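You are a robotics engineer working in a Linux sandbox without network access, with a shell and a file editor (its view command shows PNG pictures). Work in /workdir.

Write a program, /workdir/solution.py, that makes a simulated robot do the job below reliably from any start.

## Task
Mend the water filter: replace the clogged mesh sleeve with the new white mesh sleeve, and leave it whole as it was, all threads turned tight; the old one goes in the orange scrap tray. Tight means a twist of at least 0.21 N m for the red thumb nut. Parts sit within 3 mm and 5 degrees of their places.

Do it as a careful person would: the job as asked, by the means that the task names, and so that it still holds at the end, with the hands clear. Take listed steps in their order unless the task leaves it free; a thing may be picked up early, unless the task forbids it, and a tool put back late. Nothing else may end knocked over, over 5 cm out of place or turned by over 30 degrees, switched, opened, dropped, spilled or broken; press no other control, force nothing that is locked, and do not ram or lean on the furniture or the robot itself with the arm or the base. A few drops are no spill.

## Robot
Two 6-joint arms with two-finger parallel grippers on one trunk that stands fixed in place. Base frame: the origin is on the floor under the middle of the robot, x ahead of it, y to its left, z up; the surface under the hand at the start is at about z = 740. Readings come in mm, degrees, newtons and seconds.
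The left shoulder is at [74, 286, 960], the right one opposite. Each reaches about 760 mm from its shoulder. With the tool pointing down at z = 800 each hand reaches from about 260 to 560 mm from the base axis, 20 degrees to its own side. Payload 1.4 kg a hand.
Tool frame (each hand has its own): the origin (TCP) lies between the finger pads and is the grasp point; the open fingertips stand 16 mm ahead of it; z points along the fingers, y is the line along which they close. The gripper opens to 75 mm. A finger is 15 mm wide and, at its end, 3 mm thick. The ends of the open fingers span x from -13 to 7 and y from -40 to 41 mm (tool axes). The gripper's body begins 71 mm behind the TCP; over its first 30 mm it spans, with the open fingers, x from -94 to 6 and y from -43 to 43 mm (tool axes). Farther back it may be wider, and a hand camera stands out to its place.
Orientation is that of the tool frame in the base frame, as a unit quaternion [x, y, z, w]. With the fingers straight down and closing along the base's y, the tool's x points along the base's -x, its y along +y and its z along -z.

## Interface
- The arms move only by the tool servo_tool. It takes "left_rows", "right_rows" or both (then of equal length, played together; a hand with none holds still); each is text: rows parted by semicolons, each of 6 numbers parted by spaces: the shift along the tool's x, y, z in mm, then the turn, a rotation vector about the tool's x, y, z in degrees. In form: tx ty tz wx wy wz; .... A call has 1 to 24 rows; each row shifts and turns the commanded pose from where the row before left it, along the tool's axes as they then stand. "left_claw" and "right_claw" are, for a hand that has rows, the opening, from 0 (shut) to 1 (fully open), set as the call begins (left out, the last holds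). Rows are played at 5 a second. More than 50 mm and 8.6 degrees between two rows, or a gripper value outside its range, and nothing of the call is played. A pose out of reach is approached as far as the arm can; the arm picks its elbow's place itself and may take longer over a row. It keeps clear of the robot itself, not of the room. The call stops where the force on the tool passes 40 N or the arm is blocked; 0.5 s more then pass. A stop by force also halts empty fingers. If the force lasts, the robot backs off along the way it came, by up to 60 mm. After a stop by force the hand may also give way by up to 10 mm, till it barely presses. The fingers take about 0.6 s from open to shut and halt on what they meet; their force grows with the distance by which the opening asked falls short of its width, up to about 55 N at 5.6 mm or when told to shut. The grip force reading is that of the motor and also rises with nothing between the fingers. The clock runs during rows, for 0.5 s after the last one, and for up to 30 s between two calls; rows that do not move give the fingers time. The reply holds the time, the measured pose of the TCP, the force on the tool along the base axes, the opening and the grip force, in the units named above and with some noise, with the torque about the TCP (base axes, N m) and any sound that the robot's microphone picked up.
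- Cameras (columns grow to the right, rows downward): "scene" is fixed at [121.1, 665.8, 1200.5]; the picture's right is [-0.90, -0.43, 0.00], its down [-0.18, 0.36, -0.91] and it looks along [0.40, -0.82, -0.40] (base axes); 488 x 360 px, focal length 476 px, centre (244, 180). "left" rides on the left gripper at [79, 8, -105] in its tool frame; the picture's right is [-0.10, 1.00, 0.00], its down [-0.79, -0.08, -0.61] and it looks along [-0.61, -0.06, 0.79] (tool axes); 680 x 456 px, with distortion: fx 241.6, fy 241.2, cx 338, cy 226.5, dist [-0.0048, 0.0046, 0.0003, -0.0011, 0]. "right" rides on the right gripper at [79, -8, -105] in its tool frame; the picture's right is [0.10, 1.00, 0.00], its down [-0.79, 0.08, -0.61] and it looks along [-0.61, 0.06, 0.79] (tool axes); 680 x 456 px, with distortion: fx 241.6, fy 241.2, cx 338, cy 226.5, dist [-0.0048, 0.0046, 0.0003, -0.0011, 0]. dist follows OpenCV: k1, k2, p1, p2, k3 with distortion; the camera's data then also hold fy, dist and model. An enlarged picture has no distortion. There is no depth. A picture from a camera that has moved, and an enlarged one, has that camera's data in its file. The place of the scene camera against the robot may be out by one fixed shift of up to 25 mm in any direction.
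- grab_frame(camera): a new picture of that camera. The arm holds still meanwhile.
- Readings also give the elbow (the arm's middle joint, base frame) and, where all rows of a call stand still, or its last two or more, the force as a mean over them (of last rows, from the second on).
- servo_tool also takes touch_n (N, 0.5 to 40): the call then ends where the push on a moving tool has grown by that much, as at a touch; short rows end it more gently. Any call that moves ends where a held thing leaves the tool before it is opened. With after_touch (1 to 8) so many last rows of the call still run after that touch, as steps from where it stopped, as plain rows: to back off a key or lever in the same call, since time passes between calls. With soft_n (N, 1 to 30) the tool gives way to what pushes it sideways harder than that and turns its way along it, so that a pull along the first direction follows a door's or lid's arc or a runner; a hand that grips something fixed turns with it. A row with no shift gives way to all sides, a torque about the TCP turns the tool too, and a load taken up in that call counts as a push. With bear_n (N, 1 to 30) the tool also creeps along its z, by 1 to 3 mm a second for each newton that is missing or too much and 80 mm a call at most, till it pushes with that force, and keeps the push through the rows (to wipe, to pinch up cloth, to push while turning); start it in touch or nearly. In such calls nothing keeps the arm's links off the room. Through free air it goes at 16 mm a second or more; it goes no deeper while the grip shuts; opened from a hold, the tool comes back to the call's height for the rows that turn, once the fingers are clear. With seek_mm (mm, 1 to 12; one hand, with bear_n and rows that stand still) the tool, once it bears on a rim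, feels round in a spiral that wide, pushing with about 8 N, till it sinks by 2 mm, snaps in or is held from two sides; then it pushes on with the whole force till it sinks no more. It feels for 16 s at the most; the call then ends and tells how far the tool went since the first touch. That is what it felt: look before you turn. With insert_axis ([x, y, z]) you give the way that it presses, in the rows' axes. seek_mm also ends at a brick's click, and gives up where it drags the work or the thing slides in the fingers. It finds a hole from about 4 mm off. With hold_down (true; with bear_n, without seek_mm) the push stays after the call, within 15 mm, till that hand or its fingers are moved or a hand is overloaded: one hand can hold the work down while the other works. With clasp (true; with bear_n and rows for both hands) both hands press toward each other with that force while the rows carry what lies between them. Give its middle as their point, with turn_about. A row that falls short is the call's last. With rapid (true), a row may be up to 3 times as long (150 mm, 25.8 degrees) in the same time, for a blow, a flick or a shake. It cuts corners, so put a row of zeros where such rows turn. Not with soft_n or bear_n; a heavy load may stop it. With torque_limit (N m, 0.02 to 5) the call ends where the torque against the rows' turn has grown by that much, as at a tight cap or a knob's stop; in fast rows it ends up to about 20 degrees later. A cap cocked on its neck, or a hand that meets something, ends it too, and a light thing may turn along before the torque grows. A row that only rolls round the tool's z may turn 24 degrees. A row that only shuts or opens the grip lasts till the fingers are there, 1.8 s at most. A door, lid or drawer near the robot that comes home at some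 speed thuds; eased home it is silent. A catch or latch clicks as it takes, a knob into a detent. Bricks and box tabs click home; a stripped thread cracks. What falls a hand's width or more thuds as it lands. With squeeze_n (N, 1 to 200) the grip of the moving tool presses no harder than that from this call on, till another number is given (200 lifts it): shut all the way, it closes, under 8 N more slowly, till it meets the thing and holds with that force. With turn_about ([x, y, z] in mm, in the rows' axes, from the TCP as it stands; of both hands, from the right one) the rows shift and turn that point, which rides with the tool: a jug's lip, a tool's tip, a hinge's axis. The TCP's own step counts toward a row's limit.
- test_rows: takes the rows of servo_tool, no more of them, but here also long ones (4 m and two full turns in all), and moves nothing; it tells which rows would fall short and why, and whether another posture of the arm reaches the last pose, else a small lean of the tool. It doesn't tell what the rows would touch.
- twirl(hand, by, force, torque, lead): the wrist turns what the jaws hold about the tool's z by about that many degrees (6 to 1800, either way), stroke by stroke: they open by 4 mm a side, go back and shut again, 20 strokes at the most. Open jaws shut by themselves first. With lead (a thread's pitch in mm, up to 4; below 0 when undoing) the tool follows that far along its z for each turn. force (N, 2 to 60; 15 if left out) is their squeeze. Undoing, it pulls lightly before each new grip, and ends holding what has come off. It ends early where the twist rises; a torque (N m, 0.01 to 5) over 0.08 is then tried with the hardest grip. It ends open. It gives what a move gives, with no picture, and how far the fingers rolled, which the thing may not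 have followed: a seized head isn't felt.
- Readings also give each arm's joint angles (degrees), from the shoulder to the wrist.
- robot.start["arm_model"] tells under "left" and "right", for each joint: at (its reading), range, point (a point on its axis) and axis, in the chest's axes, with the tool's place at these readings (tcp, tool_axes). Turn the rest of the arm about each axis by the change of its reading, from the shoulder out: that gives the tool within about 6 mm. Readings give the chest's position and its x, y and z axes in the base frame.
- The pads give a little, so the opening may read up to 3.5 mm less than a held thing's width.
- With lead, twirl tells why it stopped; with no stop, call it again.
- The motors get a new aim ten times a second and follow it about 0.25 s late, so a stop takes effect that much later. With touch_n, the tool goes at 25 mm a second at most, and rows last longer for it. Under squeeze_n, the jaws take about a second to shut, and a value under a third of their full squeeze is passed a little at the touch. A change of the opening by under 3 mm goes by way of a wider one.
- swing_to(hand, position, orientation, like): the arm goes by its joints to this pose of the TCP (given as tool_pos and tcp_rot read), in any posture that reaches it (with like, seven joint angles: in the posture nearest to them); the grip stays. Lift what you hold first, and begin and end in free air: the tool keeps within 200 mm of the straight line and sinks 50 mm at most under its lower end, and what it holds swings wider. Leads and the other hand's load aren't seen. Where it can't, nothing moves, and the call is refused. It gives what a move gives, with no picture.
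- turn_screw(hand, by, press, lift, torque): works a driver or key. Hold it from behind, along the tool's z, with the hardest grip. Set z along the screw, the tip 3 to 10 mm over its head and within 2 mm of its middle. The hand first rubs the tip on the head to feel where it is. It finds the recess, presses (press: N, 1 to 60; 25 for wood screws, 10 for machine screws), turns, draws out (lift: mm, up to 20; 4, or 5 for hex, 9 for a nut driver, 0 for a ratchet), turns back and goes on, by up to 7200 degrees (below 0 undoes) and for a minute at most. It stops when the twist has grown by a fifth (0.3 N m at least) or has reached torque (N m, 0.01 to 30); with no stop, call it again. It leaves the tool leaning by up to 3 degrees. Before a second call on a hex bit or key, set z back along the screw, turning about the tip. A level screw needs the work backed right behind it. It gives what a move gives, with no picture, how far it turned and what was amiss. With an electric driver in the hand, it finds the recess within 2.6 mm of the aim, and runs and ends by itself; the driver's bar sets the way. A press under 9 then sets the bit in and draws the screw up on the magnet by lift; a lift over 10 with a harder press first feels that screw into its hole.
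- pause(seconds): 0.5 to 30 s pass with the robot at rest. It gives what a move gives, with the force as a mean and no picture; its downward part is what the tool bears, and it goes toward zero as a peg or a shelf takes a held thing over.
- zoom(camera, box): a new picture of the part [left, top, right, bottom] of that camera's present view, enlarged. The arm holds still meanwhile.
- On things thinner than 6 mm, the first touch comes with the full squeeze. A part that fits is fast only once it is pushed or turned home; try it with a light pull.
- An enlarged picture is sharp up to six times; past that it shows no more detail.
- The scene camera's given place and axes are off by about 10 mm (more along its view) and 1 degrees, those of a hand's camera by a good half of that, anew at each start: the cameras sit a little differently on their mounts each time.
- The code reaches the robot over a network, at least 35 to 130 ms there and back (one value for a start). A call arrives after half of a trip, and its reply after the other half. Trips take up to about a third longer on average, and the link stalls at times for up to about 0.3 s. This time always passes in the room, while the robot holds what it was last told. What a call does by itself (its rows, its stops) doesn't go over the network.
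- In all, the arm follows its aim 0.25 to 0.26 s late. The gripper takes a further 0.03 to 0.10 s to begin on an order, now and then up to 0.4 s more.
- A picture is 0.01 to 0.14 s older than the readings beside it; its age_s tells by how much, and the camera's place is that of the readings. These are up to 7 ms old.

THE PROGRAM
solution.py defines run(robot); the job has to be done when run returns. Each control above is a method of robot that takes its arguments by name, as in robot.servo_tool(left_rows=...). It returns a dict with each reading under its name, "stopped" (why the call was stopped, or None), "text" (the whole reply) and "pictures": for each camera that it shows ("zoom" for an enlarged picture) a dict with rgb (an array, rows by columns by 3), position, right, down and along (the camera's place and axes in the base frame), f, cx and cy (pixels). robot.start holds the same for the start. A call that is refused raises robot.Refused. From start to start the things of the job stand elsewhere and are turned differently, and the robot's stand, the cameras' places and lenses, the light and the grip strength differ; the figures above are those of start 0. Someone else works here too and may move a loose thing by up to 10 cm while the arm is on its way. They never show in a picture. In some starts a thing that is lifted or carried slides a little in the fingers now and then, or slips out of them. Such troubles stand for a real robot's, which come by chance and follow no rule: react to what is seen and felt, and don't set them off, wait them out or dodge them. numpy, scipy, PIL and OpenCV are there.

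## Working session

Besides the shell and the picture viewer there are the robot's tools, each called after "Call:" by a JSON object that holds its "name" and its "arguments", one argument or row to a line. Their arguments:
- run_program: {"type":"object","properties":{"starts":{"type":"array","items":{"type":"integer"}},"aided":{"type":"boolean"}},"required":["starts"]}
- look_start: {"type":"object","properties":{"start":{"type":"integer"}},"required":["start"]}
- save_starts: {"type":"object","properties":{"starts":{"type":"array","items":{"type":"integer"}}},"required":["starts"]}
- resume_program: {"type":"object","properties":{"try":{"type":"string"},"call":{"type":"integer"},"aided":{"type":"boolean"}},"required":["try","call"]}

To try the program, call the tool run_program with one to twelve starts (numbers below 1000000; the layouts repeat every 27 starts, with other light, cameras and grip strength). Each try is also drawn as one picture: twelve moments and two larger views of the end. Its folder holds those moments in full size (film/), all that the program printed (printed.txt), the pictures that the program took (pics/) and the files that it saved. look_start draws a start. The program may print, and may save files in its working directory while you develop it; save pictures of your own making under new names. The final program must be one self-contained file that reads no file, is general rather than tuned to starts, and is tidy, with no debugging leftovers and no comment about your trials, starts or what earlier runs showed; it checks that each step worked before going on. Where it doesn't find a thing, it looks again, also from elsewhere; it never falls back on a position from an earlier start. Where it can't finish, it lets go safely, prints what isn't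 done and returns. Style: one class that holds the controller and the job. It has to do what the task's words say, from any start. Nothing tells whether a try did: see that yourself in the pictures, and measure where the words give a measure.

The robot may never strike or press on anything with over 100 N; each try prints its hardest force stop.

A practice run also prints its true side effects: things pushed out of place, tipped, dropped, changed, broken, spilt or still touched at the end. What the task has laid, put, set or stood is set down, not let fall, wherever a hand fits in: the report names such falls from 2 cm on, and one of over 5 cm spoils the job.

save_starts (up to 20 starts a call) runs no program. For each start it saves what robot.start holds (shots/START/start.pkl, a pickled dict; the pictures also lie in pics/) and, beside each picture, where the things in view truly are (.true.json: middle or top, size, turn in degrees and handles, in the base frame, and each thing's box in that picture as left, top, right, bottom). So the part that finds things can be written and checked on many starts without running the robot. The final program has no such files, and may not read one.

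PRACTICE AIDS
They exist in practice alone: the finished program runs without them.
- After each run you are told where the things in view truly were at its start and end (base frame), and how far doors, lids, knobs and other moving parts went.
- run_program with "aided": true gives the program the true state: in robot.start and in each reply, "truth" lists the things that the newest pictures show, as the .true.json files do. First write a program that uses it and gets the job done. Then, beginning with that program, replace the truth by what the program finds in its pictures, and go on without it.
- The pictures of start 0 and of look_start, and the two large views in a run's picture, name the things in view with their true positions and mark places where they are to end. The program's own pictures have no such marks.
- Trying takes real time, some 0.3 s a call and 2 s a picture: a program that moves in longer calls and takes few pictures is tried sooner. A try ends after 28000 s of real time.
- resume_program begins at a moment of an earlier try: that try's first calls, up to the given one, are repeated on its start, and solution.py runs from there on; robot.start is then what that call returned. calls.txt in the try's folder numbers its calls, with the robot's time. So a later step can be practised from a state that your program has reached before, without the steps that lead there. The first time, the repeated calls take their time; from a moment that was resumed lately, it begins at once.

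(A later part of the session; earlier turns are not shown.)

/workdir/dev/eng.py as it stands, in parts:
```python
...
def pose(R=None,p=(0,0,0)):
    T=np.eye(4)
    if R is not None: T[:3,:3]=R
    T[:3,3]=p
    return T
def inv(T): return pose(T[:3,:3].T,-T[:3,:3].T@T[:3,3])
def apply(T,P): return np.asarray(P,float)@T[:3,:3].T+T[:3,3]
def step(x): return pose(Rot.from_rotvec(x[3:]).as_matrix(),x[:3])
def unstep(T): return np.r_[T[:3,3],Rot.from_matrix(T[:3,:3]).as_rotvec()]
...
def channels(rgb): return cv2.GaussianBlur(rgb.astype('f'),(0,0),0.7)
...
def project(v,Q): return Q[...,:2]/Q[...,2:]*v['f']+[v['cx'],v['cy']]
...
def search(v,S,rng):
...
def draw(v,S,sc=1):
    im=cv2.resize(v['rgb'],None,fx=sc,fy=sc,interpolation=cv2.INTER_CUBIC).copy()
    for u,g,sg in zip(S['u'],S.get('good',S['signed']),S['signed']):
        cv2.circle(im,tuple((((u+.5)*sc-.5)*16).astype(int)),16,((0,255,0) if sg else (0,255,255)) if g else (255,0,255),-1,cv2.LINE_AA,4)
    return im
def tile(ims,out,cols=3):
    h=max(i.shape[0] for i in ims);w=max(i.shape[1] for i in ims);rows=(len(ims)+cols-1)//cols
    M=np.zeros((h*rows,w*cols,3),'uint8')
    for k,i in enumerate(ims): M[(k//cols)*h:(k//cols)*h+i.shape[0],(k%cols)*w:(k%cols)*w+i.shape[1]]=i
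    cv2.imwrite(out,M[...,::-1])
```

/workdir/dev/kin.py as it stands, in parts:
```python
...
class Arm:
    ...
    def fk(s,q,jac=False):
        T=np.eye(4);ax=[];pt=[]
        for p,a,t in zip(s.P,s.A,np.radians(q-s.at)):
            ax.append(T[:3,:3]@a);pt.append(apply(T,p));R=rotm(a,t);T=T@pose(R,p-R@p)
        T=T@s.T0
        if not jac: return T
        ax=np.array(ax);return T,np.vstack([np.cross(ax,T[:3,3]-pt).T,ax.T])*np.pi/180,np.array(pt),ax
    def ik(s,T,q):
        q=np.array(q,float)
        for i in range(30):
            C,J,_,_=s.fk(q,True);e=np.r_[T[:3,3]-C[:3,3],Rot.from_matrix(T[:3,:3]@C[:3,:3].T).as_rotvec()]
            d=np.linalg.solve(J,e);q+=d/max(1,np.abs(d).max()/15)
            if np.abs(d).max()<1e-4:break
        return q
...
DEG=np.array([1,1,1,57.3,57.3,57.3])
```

```bash
cd /workdir; export OMP_NUM_THREADS=1; cat > dev/cal2.py <<'EOF'
from kin import *
from scipy.optimize import least_squares
np.set_printoptions(linewidth=200,suppress=True,precision=2)
out=pickle.load(open('dev/cal1.pkl','rb'))
F=pose(p=[390,10,740])
for (run,h),(am,rows) in out.items():
    A=Arm({'arm_model':am},h)
    X0=step(np.mean([unstep(inv(r[1])@r[2]) for r in rows],0))
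    Q=[A.ik(r[2]@inv(X0),r[0]) for r in rows]
    def tau(q):
        T,J,pt,ax=A.fk(q,True)
        ms=[(0.8,(pt[1]+pt[2])/2,1),(0.8,(pt[2]+pt[3])/2,2),(0.4,pt[4],3),(0.8,apply(T,[-44,0,-110]),5)]
        return np.array([sum(np.cross(p-pt[i],[0,0,-9.8e-3*m])@ax[i] for m,p,k in ms if k>=i) for i in range(6)])
    TA=[tau(q) for q in Q];Qm=np.mean(Q,0);TA=[t-np.mean(TA,0) for t in TA]
    for name,s in (('off',[5]*6+[6]*3+[.6]*3+[1e-3]*6+[1e-3]*6+[1e-3]*6),('off+base',[5]*6+[6]*3+[.6]*3+[5,5,5,1,1,1]+[1e-3]*6+[1e-3]*6),('grav',[5]*6+[6]*3+[.6]*3+[1e-3]*6+[1]*6+[1e-3]*6),('gain',[5]*6+[6]*3+[.6]*3+[1e-3]*6+[1e-3]*6+[5]*6),('all',[5]*6+[6]*3+[.6]*3+[5,5,5,1,1,1]+[1]*6+[5]*6)):
        s=np.array(s)
        def errs(x):
            x=x*s;E=[]
            for r,q,t in zip(rows,Q,TA):
                Tt=step(x[12:18]/DEG)@A.fk(q+x[:6]+x[18:24]*t+x[24:30]*(q-Qm)/100);X=step(x[6:12]/DEG)@X0
                E.append(unstep(inv(F@inv(r[3])@inv(X))@Tt)*DEG)
            return np.array(E)
        use=np.array([r[5]>0.68 for r in rows])
        sol=least_squares(lambda x:np.r_[(errs(x)[use]/[.4,.4,.4,.15,.15,.15]).ravel(),x],np.zeros(30),loss='soft_l1')
        E=errs(sol.x);x=sol.x*s
        print(run,h,name,'rms',np.sqrt((E[use]**2).mean(0)),'dq',x[:6],'X',x[6:12],'base',x[12:18],'c',x[18:24],'g',x[24:])
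        if name=='all': print(np.c_[E,[r[5] for r in rows]])
EOF
python3 dev/cal2.py
```

```text
007_start16 right off rms [0.6  0.69 0.45 0.1  0.1  0.18] dq [-0.14  0.57  0.37 -0.87 -0.46 -2.32] X [ 4.53  2.08 -6.8  -0.36 -0.06 -0.02] base [-0. -0.  0.  0. -0. -0.] c [ 0.  0.  0. -0. -0. -0.] g [-0.  0. -0. -0. -0. -0.]
007_start16 right off+base rms [0.61 0.65 0.31 0.07 0.09 0.18] dq [-1.49  1.33  0.27 -0.87 -0.83 -2.42] X [ 4.44  2.13 -2.64 -0.35 -0.05 -0.03] base [ 6.22  0.35  3.78  0.1  -0.79  1.25] c [ 0.  0.  0. -0.  0. -0.] g [-0.  0. -0. -0. -0. -0.]
007_start16 right grav rms [0.58 0.67 0.36 0.09 0.09 0.18] dq [-0.15  0.43  0.37 -0.8  -0.45 -2.33] X [ 4.48  2.21 -5.83 -0.34 -0.01 -0.02] base [ 0.  0.  0. -0.  0.  0.] c [ 0.    0.08 -0.08 -0.98  0.03 -0.  ] g [-0.  0. -0. -0. -0. -0.]
007_start16 right gain rms [0.48 0.6  0.35 0.09 0.09 0.1 ] dq [-0.13  0.28  0.32 -0.59 -0.45 -2.29] X [ 3.9   2.4  -4.55 -0.33 -0.02 -0.03] base [ 0. -0.  0.  0. -0.  0.] c [-0. -0. -0. -0.  0.  0.] g [-1.86  0.29 -0.47 -0.92  0.04 -0.3 ]
007_start16 right all rms [0.51 0.43 0.29 0.07 0.08 0.11] dq [-0.75  0.85  0.5  -0.84 -0.81 -1.9 ] X [ 4.01  2.31 -2.81 -0.34 -0.02 -0.04] base [ 7.54 -3.81  2.15  0.   -0.63  1.  ] c [ 0.    0.03 -0.13 -0.43  0.02  0.  ] g [-2.36  0.05 -0.23 -0.6  -0.51 -0.29]
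[[ 0.07 -0.25  0.33 -0.   -0.   -0.07  0.89]
 [ 0.27  0.38 -0.03 -0.01  0.08 -0.04  0.91]
 [ 0.03  0.24 -0.38 -0.11 -0.08  0.03  0.92]
 [-0.74 -0.4  -0.01 -0.03 -0.01  0.01  0.9 ]
 [-0.43 -0.17  0.37  0.03 -0.03  0.    0.87]
 [ 0.17  1.1   0.31  0.05  0.02 -0.14  0.77]
 [-0.13  0.12 -0.19  0.12 -0.04  0.05  0.91]
 [ 0.54 -0.23  0.07  0.07 -0.08 -0.03  0.89]
 [-0.34  0.41 -0.49  0.09  0.07  0.01  0.77]
 [ 0.34 -0.35  0.4  -0.11 -0.04  0.2   0.84]
 [-1.13 -0.33 -0.24  0.03  0.12  0.27  0.86]
 [ 0.25  0.33 -0.16 -0.08 -0.01  0.    0.85]
 [ 0.93  0.19 -0.26 -0.07 -0.11 -0.15  0.77]
 [ 1.25 -1.38 -0.42 -0.02 -0.24  0.09  0.58]
 [-0.32 -0.55  0.35  0.04  0.18 -0.    0.91]]
007_start16 left off rms [0.7  0.55 1.03 0.06 0.1  0.19] dq [ 0.9  -1.98  1.42 -1.34  1.15  3.81] X [-2.54  3.32  5.37  0.03  0.22 -0.1 ] base [-0.  0. -0. -0. -0.  0.] c [ 0.  0.  0. -0. -0. -0.] g [-0.  0. -0.  0.  0. -0.]
007_start16 left off+base rms [0.7  0.47 0.24 0.06 0.09 0.19] dq [ 0.71  0.71 -0.49 -1.66  1.21  3.65] X [-2.62  3.62  0.3   0.01  0.25 -0.06] base [-0.73 -2.72  3.59 -0.35 -0.39  0.02] c [ 0.  0.  0. -0. -0. -0.] g [-0.  0. -0.  0.  0. -0.]
007_start16 left grav rms [0.65 0.5  0.23 0.11 0.13 0.19] dq [ 0.88 -2.16  1.39 -1.21  1.11  3.8 ] X [-2.64  3.23  6.52 -0.05  0.22 -0.09] base [-0.  0. -0. -0. -0.  0.] c [-0.    0.25 -0.11 -0.62 -0.23  0.  ] g [-0. -0. -0. -0.  0. -0.]
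007_start16 left gain rms [0.45 0.5  0.46 0.08 0.11 0.11] dq [ 0.88 -2.16  1.36 -1.18  1.1   3.79] X [-2.76  3.43  6.78 -0.05  0.22 -0.09] base [-0.  0. -0. -0. -0.  0.] c [ 0.  0. -0. -0. -0.  0.] g [-0.84  0.51 -1.36 -2.09  4.78 -0.37]
007_start16 left all rms [0.4  0.39 0.16 0.06 0.07 0.12] dq [ 1.3   0.15 -0.32 -1.59  1.3   3.87] X [-2.9   3.45  0.71 -0.    0.28 -0.07] base [-2.13 -0.28  2.62 -0.24 -0.11  0.37] c [ 0.    0.11 -0.2  -0.6  -0.12  0.  ] g [-2.15 -0.74 -0.4  -0.61  6.13 -0.32]
[[ 0.21 -0.08  0.24  0.07 -0.04  0.08  0.81]
 [ 0.27 -0.2  -0.21 -0.03  0.05  0.01  0.89]
 [ 0.32 -0.3   0.06  0.02 -0.02  0.03  0.9 ]
 [-0.37  0.06 -0.07  0.07  0.04 -0.    0.87]
 [-0.5   0.25 -0.    0.01  0.08  0.01  0.87]
 [ 0.46 -0.92  0.03  0.01  0.08  0.19  0.84]
 [-0.66 -0.07  0.19 -0.05 -0.04 -0.16  0.88]
 [ 0.36 -0.07  0.16  0.01 -0.    0.06  0.89]
 [-0.2  -0.04 -0.12 -0.14 -0.11 -0.05  0.72]
 [ 0.07  1.01  0.2  -0.05 -0.   -0.24  0.85]
 [-0.63  0.2  -0.21 -0.04 -0.01 -0.2   0.81]
 [ 0.04  0.05  0.1   0.01 -0.11 -0.01  0.81]
 [ 0.57 -0.01 -0.23  0.08 -0.06  0.16  0.83]
 [ 1.3   2.46  2.61  0.4  -1.64  0.28  0.49]
 [-0.24  0.19 -0.13  0.02  0.16  0.02  0.89]]
007_start14 right off rms [1.09 1.2  1.29 0.08 0.11 0.19] dq [ 2.12 -2.41  2.12 -2.8   1.36 -2.68] X [-0.41 -1.19  9.55  0.15 -0.24  0.01] base [-0. -0. -0.  0. -0. -0.] c [-0.  0.  0. -0. -0. -0.] g [-0.  0. -0.  0.  0. -0.]
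007_start14 right off+base rms [0.86 0.71 0.22 0.07 0.1  0.19] dq [ 1.34  0.82 -0.6  -2.96  1.31 -4.1 ] X [-0.92 -1.36  1.09  0.16 -0.19 -0.01] base [-5.48  8.16  1.14  0.29 -0.34 -0.66] c [ 0.  0. -0. -0. -0. -0.] g [-0.  0. -0. -0.  0. -0.]
007_start14 right grav rms [0.95 1.09 0.17 0.12 0.17 0.19] dq [ 2.09 -2.68  1.88 -2.39  1.31 -2.7 ] X [-0.49 -1.03 12.44  0.24 -0.21  0.  ] base [-0.  0. -0.  0. -0. -0.] c [-0.    0.32 -0.23 -1.21 -0.14  0.  ] g [-0. -0. -0. -0.  0. -0.]
007_start14 right gain rms [0.58 1.28 0.52 0.09 0.12 0.11] dq [ 2.09 -2.83  1.63 -2.    1.31 -2.69] X [-0.8  -1.12 14.74  0.23 -0.21 -0.04] base [-0. -0. -0.  0. -0. -0.] c [-0.  0.  0. -0. -0. -0.] g [-1.93  0.62 -1.64 -2.81  2.86 -0.29]
007_start14 right all rms [0.57 0.59 0.17 0.05 0.08 0.11] dq [ 1.98 -0.02 -0.52 -2.78  1.41 -3.94] X [-1.25 -0.99  3.58  0.17 -0.13 -0.04] base [-9.57  3.39  0.85  0.02  0.11 -1.14] c [ 0.    0.18 -0.46 -0.95 -0.1   0.  ] g [-2.47 -1.12 -0.28 -0.51  4.2  -0.25]
[[ 0.33  0.17 -0.02 -0.07  0.02 -0.14  0.87]
 [ 0.16  0.43  0.18  0.01  0.03 -0.06  0.88]
 [ 0.21  0.31 -0.1  -0.02 -0.01 -0.04  0.91]
 [-0.34 -0.72 -0.16 -0.06  0.01  0.03  0.91]
 [-0.35 -0.47  0.1   0.    0.02  0.01  0.9 ]
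 [ 0.28  0.95 -0.09 -0.02  0.03 -0.17  0.8 ]
 [-0.68  0.14  0.42 -0.05 -0.1   0.15  0.9 ]
 [ 0.26  0.38  0.07  0.1  -0.01 -0.01  0.84]
 [-0.25  0.45 -0.19  0.08  0.06 -0.    0.82]
 [ 0.14 -1.23 -0.02 -0.01 -0.02  0.18  0.83]
 [-1.22 -0.14 -0.11  0.03  0.17  0.19  0.85]
 [ 0.32 -0.21  0.05 -0.02 -0.02 -0.07  0.88]
 [ 1.28  0.33 -0.27 -0.04 -0.06 -0.17  0.77]
 [ 0.03 -1.    0.18  0.1  -0.22  0.12  0.72]
 [-0.76 -0.45  0.03 -0.03  0.06  0.03  0.91]]
007_start14 left off rms [0.64 0.62 0.22 0.05 0.1  0.16] dq [ 0.77  0.23  0.   -0.64  1.75  1.61] X [ -3.23  -2.25 -14.29  -0.11  -0.58  -0.02] base [ 0. -0.  0.  0.  0. -0.] c [ 0.  0. -0. -0.  0.  0.] g [-0.  0. -0.  0. -0. -0.]
007_start14 left off+base rms [0.59 0.58 0.26 0.04 0.11 0.16] dq [ 0.42 -0.04  0.16 -0.44  1.66  1.45] X [-3.18 -2.47 -6.92 -0.08 -0.61 -0.02] base [ 0.69 -0.47  5.38  0.05 -0.09 -0.18] c [ 0.  0.  0. -0.  0. -0.] g [-0.  0. -0.  0.  0. -0.]
007_start14 left grav rms [0.64 0.6  0.2  0.05 0.1  0.16] dq [ 0.77  0.19 -0.05 -0.55  1.76  1.61] X [ -3.23  -2.31 -13.76  -0.11  -0.57  -0.02] base [ 0. -0.  0.  0.  0. -0.] c [-0.    0.02 -0.11 -0.35  0.01  0.  ] g [-0.  0. -0.  0.  0. -0.]
007_start14 left gain rms [0.44 0.41 0.2  0.05 0.1  0.1 ] dq [ 0.78 -0.01  0.06 -0.46  1.77  1.66] X [ -3.94  -2.86 -12.81  -0.1   -0.57  -0.01] base [ 0.  0.  0.  0.  0. -0.] c [ 0. -0. -0. -0.  0. -0.] g [-2.16  0.4   0.05 -0.16 -0.1  -0.29]
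007_start14 left all rms [0.43 0.37 0.21 0.05 0.1  0.1 ] dq [ 1.   -0.46  0.45 -0.56  1.73  1.86] X [-3.78 -2.89 -6.71 -0.12 -0.57 -0.01] base [0.08 2.43 5.29 0.12 0.11 0.04] c [ 0.   -0.11  0.02 -0.17  0.01  0.  ] g [-2.11  1.42 -0.13 -0.28 -0.18 -0.29]
[[ 0.18  0.01  0.36  0.04 -0.1   0.06  0.87]
 [ 0.21 -0.13 -0.04 -0.07  0.14  0.02  0.87]
 [-0.03 -0.08 -0.17  0.04 -0.05 -0.03  0.89]
 [-0.86  0.47 -0.19 -0.01  0.04 -0.03  0.85]
 [-0.54  0.27  0.27 -0.01  0.02 -0.01  0.85]
 [ 0.05 -1.13  0.08 -0.02  0.02  0.15  0.81]
 [ 0.08 -0.26 -0.07 -0.08  0.12 -0.01  0.87]
 [ 0.31  0.09 -0.01  0.02  0.04  0.06  0.84]
 [-0.24 -0.53 -0.14 -0.13 -0.03 -0.08  0.68]
 [ 0.14  0.    0.33 -0.04 -0.07 -0.19  0.82]
 [-0.81 -0.02 -0.4   0.04 -0.1  -0.21  0.8 ]
 [ 0.17  0.08 -0.05  0.07 -0.12 -0.02  0.82]
 [ 0.64 -0.12 -0.12  0.1  -0.04  0.16  0.83]
 [ 0.73  1.03  0.37  0.06 -0.27 -0.09  0.59]
 [-0.32  0.3   0.09 -0.05  0.19 -0.    0.85]]
```

```bash
cd /workdir; export OMP_NUM_THREADS=1; python3 - <<'EOF'
import cv2,numpy as np,glob
ims=[]
for f,c in (('runs/006_start18/pics/024_zoom.png',(160,200)),('runs/006_start18/pics/024_zoom.png',(480,180)),('runs/006_start18/pics/031_zoom.png',(318,190)),('runs/006_start18/pics/018_zoom.png',(205,245)),('runs/006_start18/pics/008_zoom.png',(325,235)),('runs/006_start18/pics/011_zoom.png',(300,240))):
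    im=cv2.imread(f)[c[1]-55:c[1]+55,c[0]-55:c[0]+55]
    im=((im/255.)**0.6*255).astype('uint8')
    ims.append(cv2.resize(im,None,fx=5,fy=5,interpolation=cv2.INTER_CUBIC))
cv2.imwrite('dev/m.png',np.vstack([np.hstack(ims[:3]),np.hstack(ims[3:])]))
EOF
```

```text
(no output)
```

View /workdir/dev/m.png

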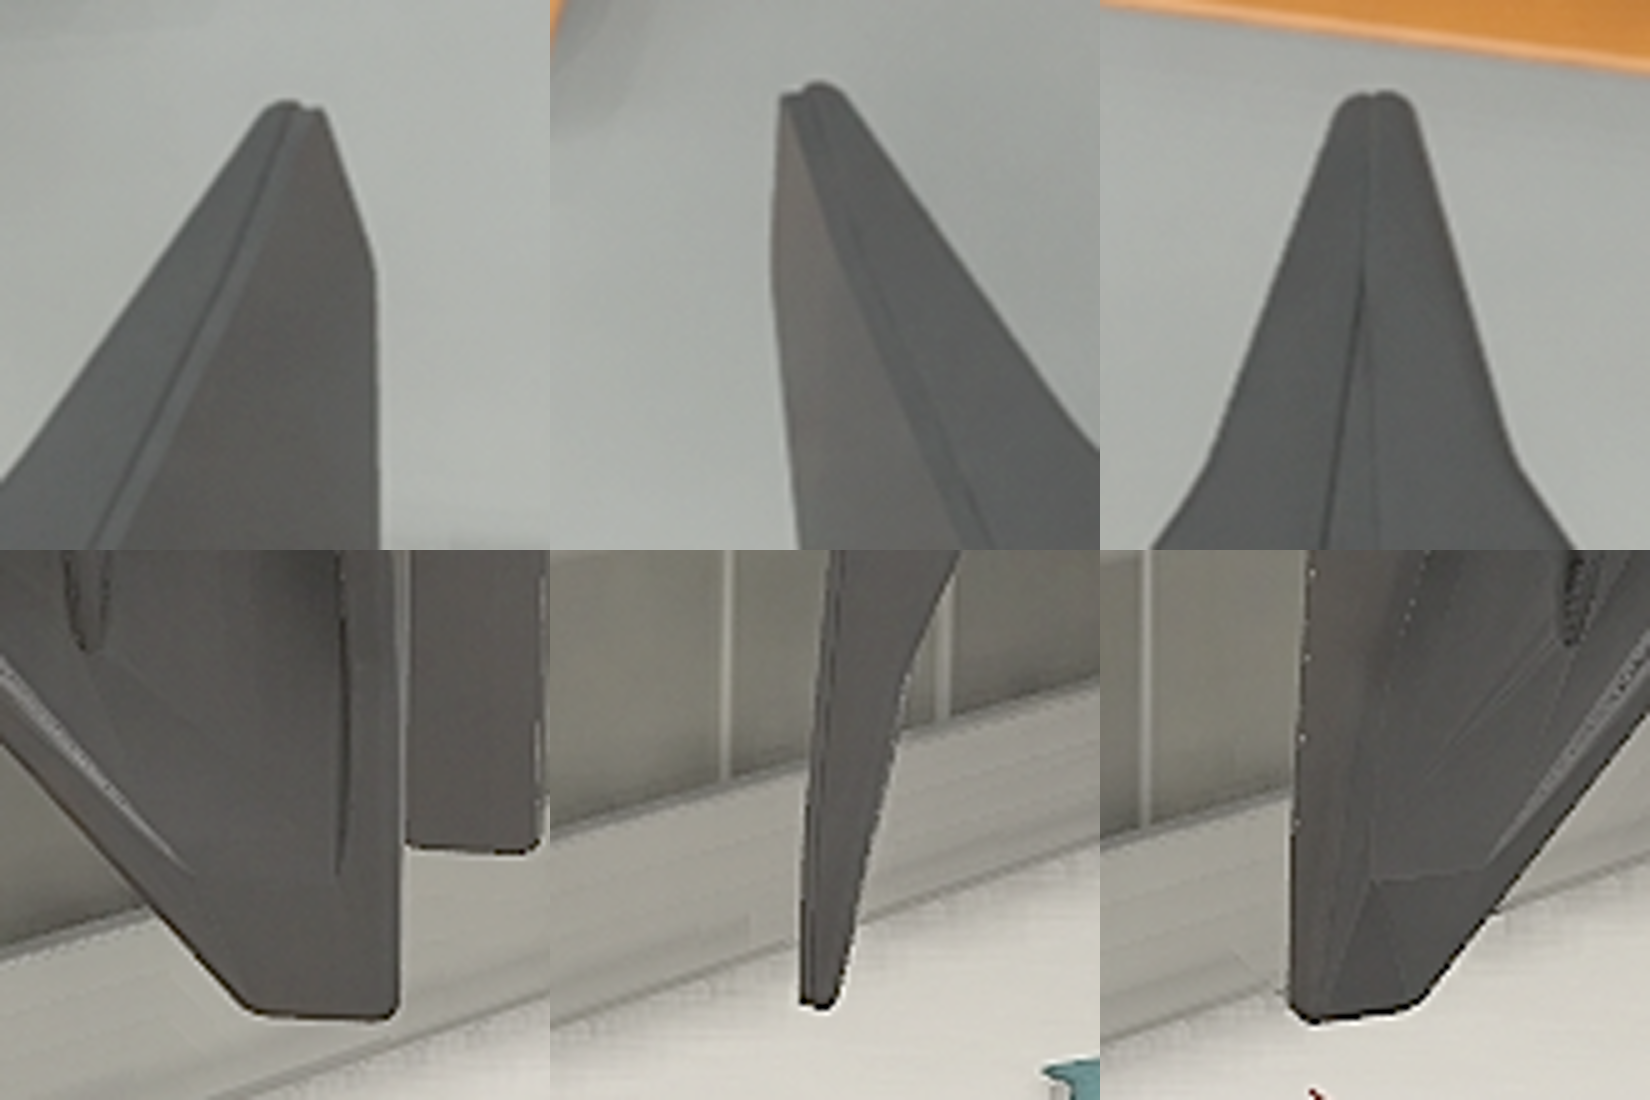

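```bash
cd /workdir; export OMP_NUM_THREADS=1; cat > dev/fing.py <<'EOF'
from kin import *
from scipy.optimize import least_squares
np.set_printoptions(linewidth=200,suppress=True,precision=2)
out=pickle.load(open('dev/cal1.pkl','rb'))
KIN={('007_start16','right'):[4.2,2.2,-2.7,-.35,-.03,-.03],('007_start16','left'):[-2.75,3.5,.5,0,.26,-.06],('007_start14','right'):[-1.1,-1.2,2,.16,-.16,-.03],('007_start14','left'):[-3.5,-2.7,-6.8,-.1,-.59,-.02]}
G=[]
for (run,h),(am,rows) in out.items():
    X0=step(np.mean([unstep(inv(r[1])@r[2]) for r in rows],0));print(h,X0.round(4).tolist())
    L=pickle.load(open(f'runs/{run}/log.pkl','rb'))
    vs=[(e['pic'],e['reply'][h+'_opening']) for e in L['log'] if e['kind']=='pic' and e['tag']=='fingers' and e['cam']==h and e['reply'][h+'_opening']>20]
    G.append([step(np.array(KIN[run,h])/DEG)@X0,vs,np.array([.4,.4,5,.1,.1,.1])])
    if h=='left': XL=X0
L=pickle.load(open(f'runs/006_start18/log.pkl','rb'))
G.append([XL,[(e['pic'],e['reply']['left_opening']) for e in L['log'] if e['kind']=='pic' and e['cam']=='left' and e['reply']['left_opening']>20],np.array([6,6,6,.6,.6,.6])])
V0=np.array([[6,15,-30],[6.5,5.5,-3],[6.5,2.5,15.5],[6.5,0,15.7],[-3.5,0,15.7],[-35,0,-25.]])
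free=[(0,0),(0,1),(1,0),(1,1),(1,2),(2,0),(2,1),(3,1),(4,0),(4,1),(4,2),(5,0),(5,1)]
def verts(p):
    V=V0.copy()
    for (i,j),d in zip(free,p):V[i,j]+=d
    V[3,0]=V[2,0]
    return V
NS=[26,16,4,6,30]
def pts(V,o):
    P=[];T=[];sg=[]
    for s in(1,-1):
        W=V*[1,s,1]+[0,s*o/2,0]
        for k,n in enumerate(NS):
            t=np.linspace(.12,.88,n)[:,None] if k!=2 else np.linspace(.3,.7,n)[:,None];P.append(W[k]+(W[k+1]-W[k])*t);T.append(np.tile((W[k+1]-W[k])*s,(n,1)))
    return np.vstack(P),np.vstack(T)
def geo(v,X,V,o):
    P,T=pts(V,o);u=project(v,apply(inv(X),P));t=project(v,apply(inv(X),P+.01*T))-u
    n=np.c_[-t[:,1],t[:,0]]/np.linalg.norm(t,axis=1)[:,None]
    return dict(u=u,n=n,W=np.tile([1.,0,0],(len(u),1)),signed=np.ones(len(u),bool))
x=np.zeros(len(free)+6*len(G))
Xs=lambda x,i:step(x[len(free)+6*i:][:6]/DEG)@G[i][0]
for g in G:
    for v,o in g[1]: v['ch']=channels(v['rgb']);v['cx']-=.5;v['cy']-=.5
for rng in (40,30,20,12,8,5,3,3):
    C=[]
    for i,g in enumerate(G):
        for v,o in g[1]:
            S=geo(v,Xs(x,i),verts(x),o);d,st=search(v,S,rng);C.append((i,v,o,S['u']+S['n']*d[:,None],S['n'],(st>.06)*(S['u'][:,1]<445)*(S['u'][:,0]>5)*(S['u'][:,0]<675),S))
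    def res(x):
        r=[((t-geo(v,Xs(x,i),verts(x),o)['u'])*n).sum(1)*w for i,v,o,t,n,w,S in C]
        return np.concatenate(r+[x[:len(free)]/5]+[x[len(free)+6*i:][:6]/g[2]*2 for i,g in enumerate(G)])
    sol=least_squares(res,x,loss='soft_l1',f_scale=max(rng/6,.5),max_nfev=15);x=sol.x;print(rng,np.median(np.abs(sol.fun)))
print(verts(x));print(x[len(free):].reshape(-1,6))
ims=[]
for i,v,o,t,n,w,S in C:
    S['good']=np.abs(((t-S['u'])*n).sum(1))<1;ims.append(draw(v,S))
tile(ims[2:11],'dev/m.png')
EOF
python3 dev/fing.py
```

```text
right [[0.0975, -0.7869, -0.6093, 79.6098], [0.9952, 0.0774, 0.0593, -7.3548], [0.0005, -0.6122, 0.7907, -104.7142], [0.0, 0.0, 0.0, 1.0]]
left [[-0.097, -0.7871, -0.6091, 79.4802], [0.9953, -0.0763, -0.0598, 7.162], [0.0006, -0.612, 0.7908, -104.2536], [0.0, 0.0, 0.0, 1.0]]
right [[0.0985, -0.7867, -0.6094, 78.6602], [0.9951, 0.0776, 0.0606, -8.0075], [-0.0004, -0.6124, 0.7906, -104.7762], [0.0, 0.0, 0.0, 1.0]]
left [[-0.0968, -0.787, -0.6093, 80.857], [0.9953, -0.077, -0.0588, 8.5788], [-0.0006, -0.6121, 0.7908, -102.8644], [0.0, 0.0, 0.0, 1.0]]
40 0.7399946834876903
30 0.397232513308456
20 0.237606566876142
12 0.186975724772008
8 0.17005051681174077
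5 0.16242608430428368
3 0.15042200413451307
3 0.15169870813149522
[[  6.57  14.74 -30.  ]
 [  6.45   7.55 -12.69]
 [  5.6    3.01  15.5 ]
 [  5.6    0.16  15.7 ]
 [ -7.7   -0.33  12.23]
 [-39.85   1.37 -25.  ]]
[[-0.51  0.41 -0.31 -0.01  0.02  0.1 ]
 [-0.19 -0.48 -1.81  0.   -0.02 -0.18]
 [ 0.41  0.91  1.6   0.05  0.01  0.26]
 [ 0.22 -0.91 -5.89  0.01 -0.01  0.97]
 [ 6.93  3.48 -1.83  0.31 -0.06 -0.19]]
```

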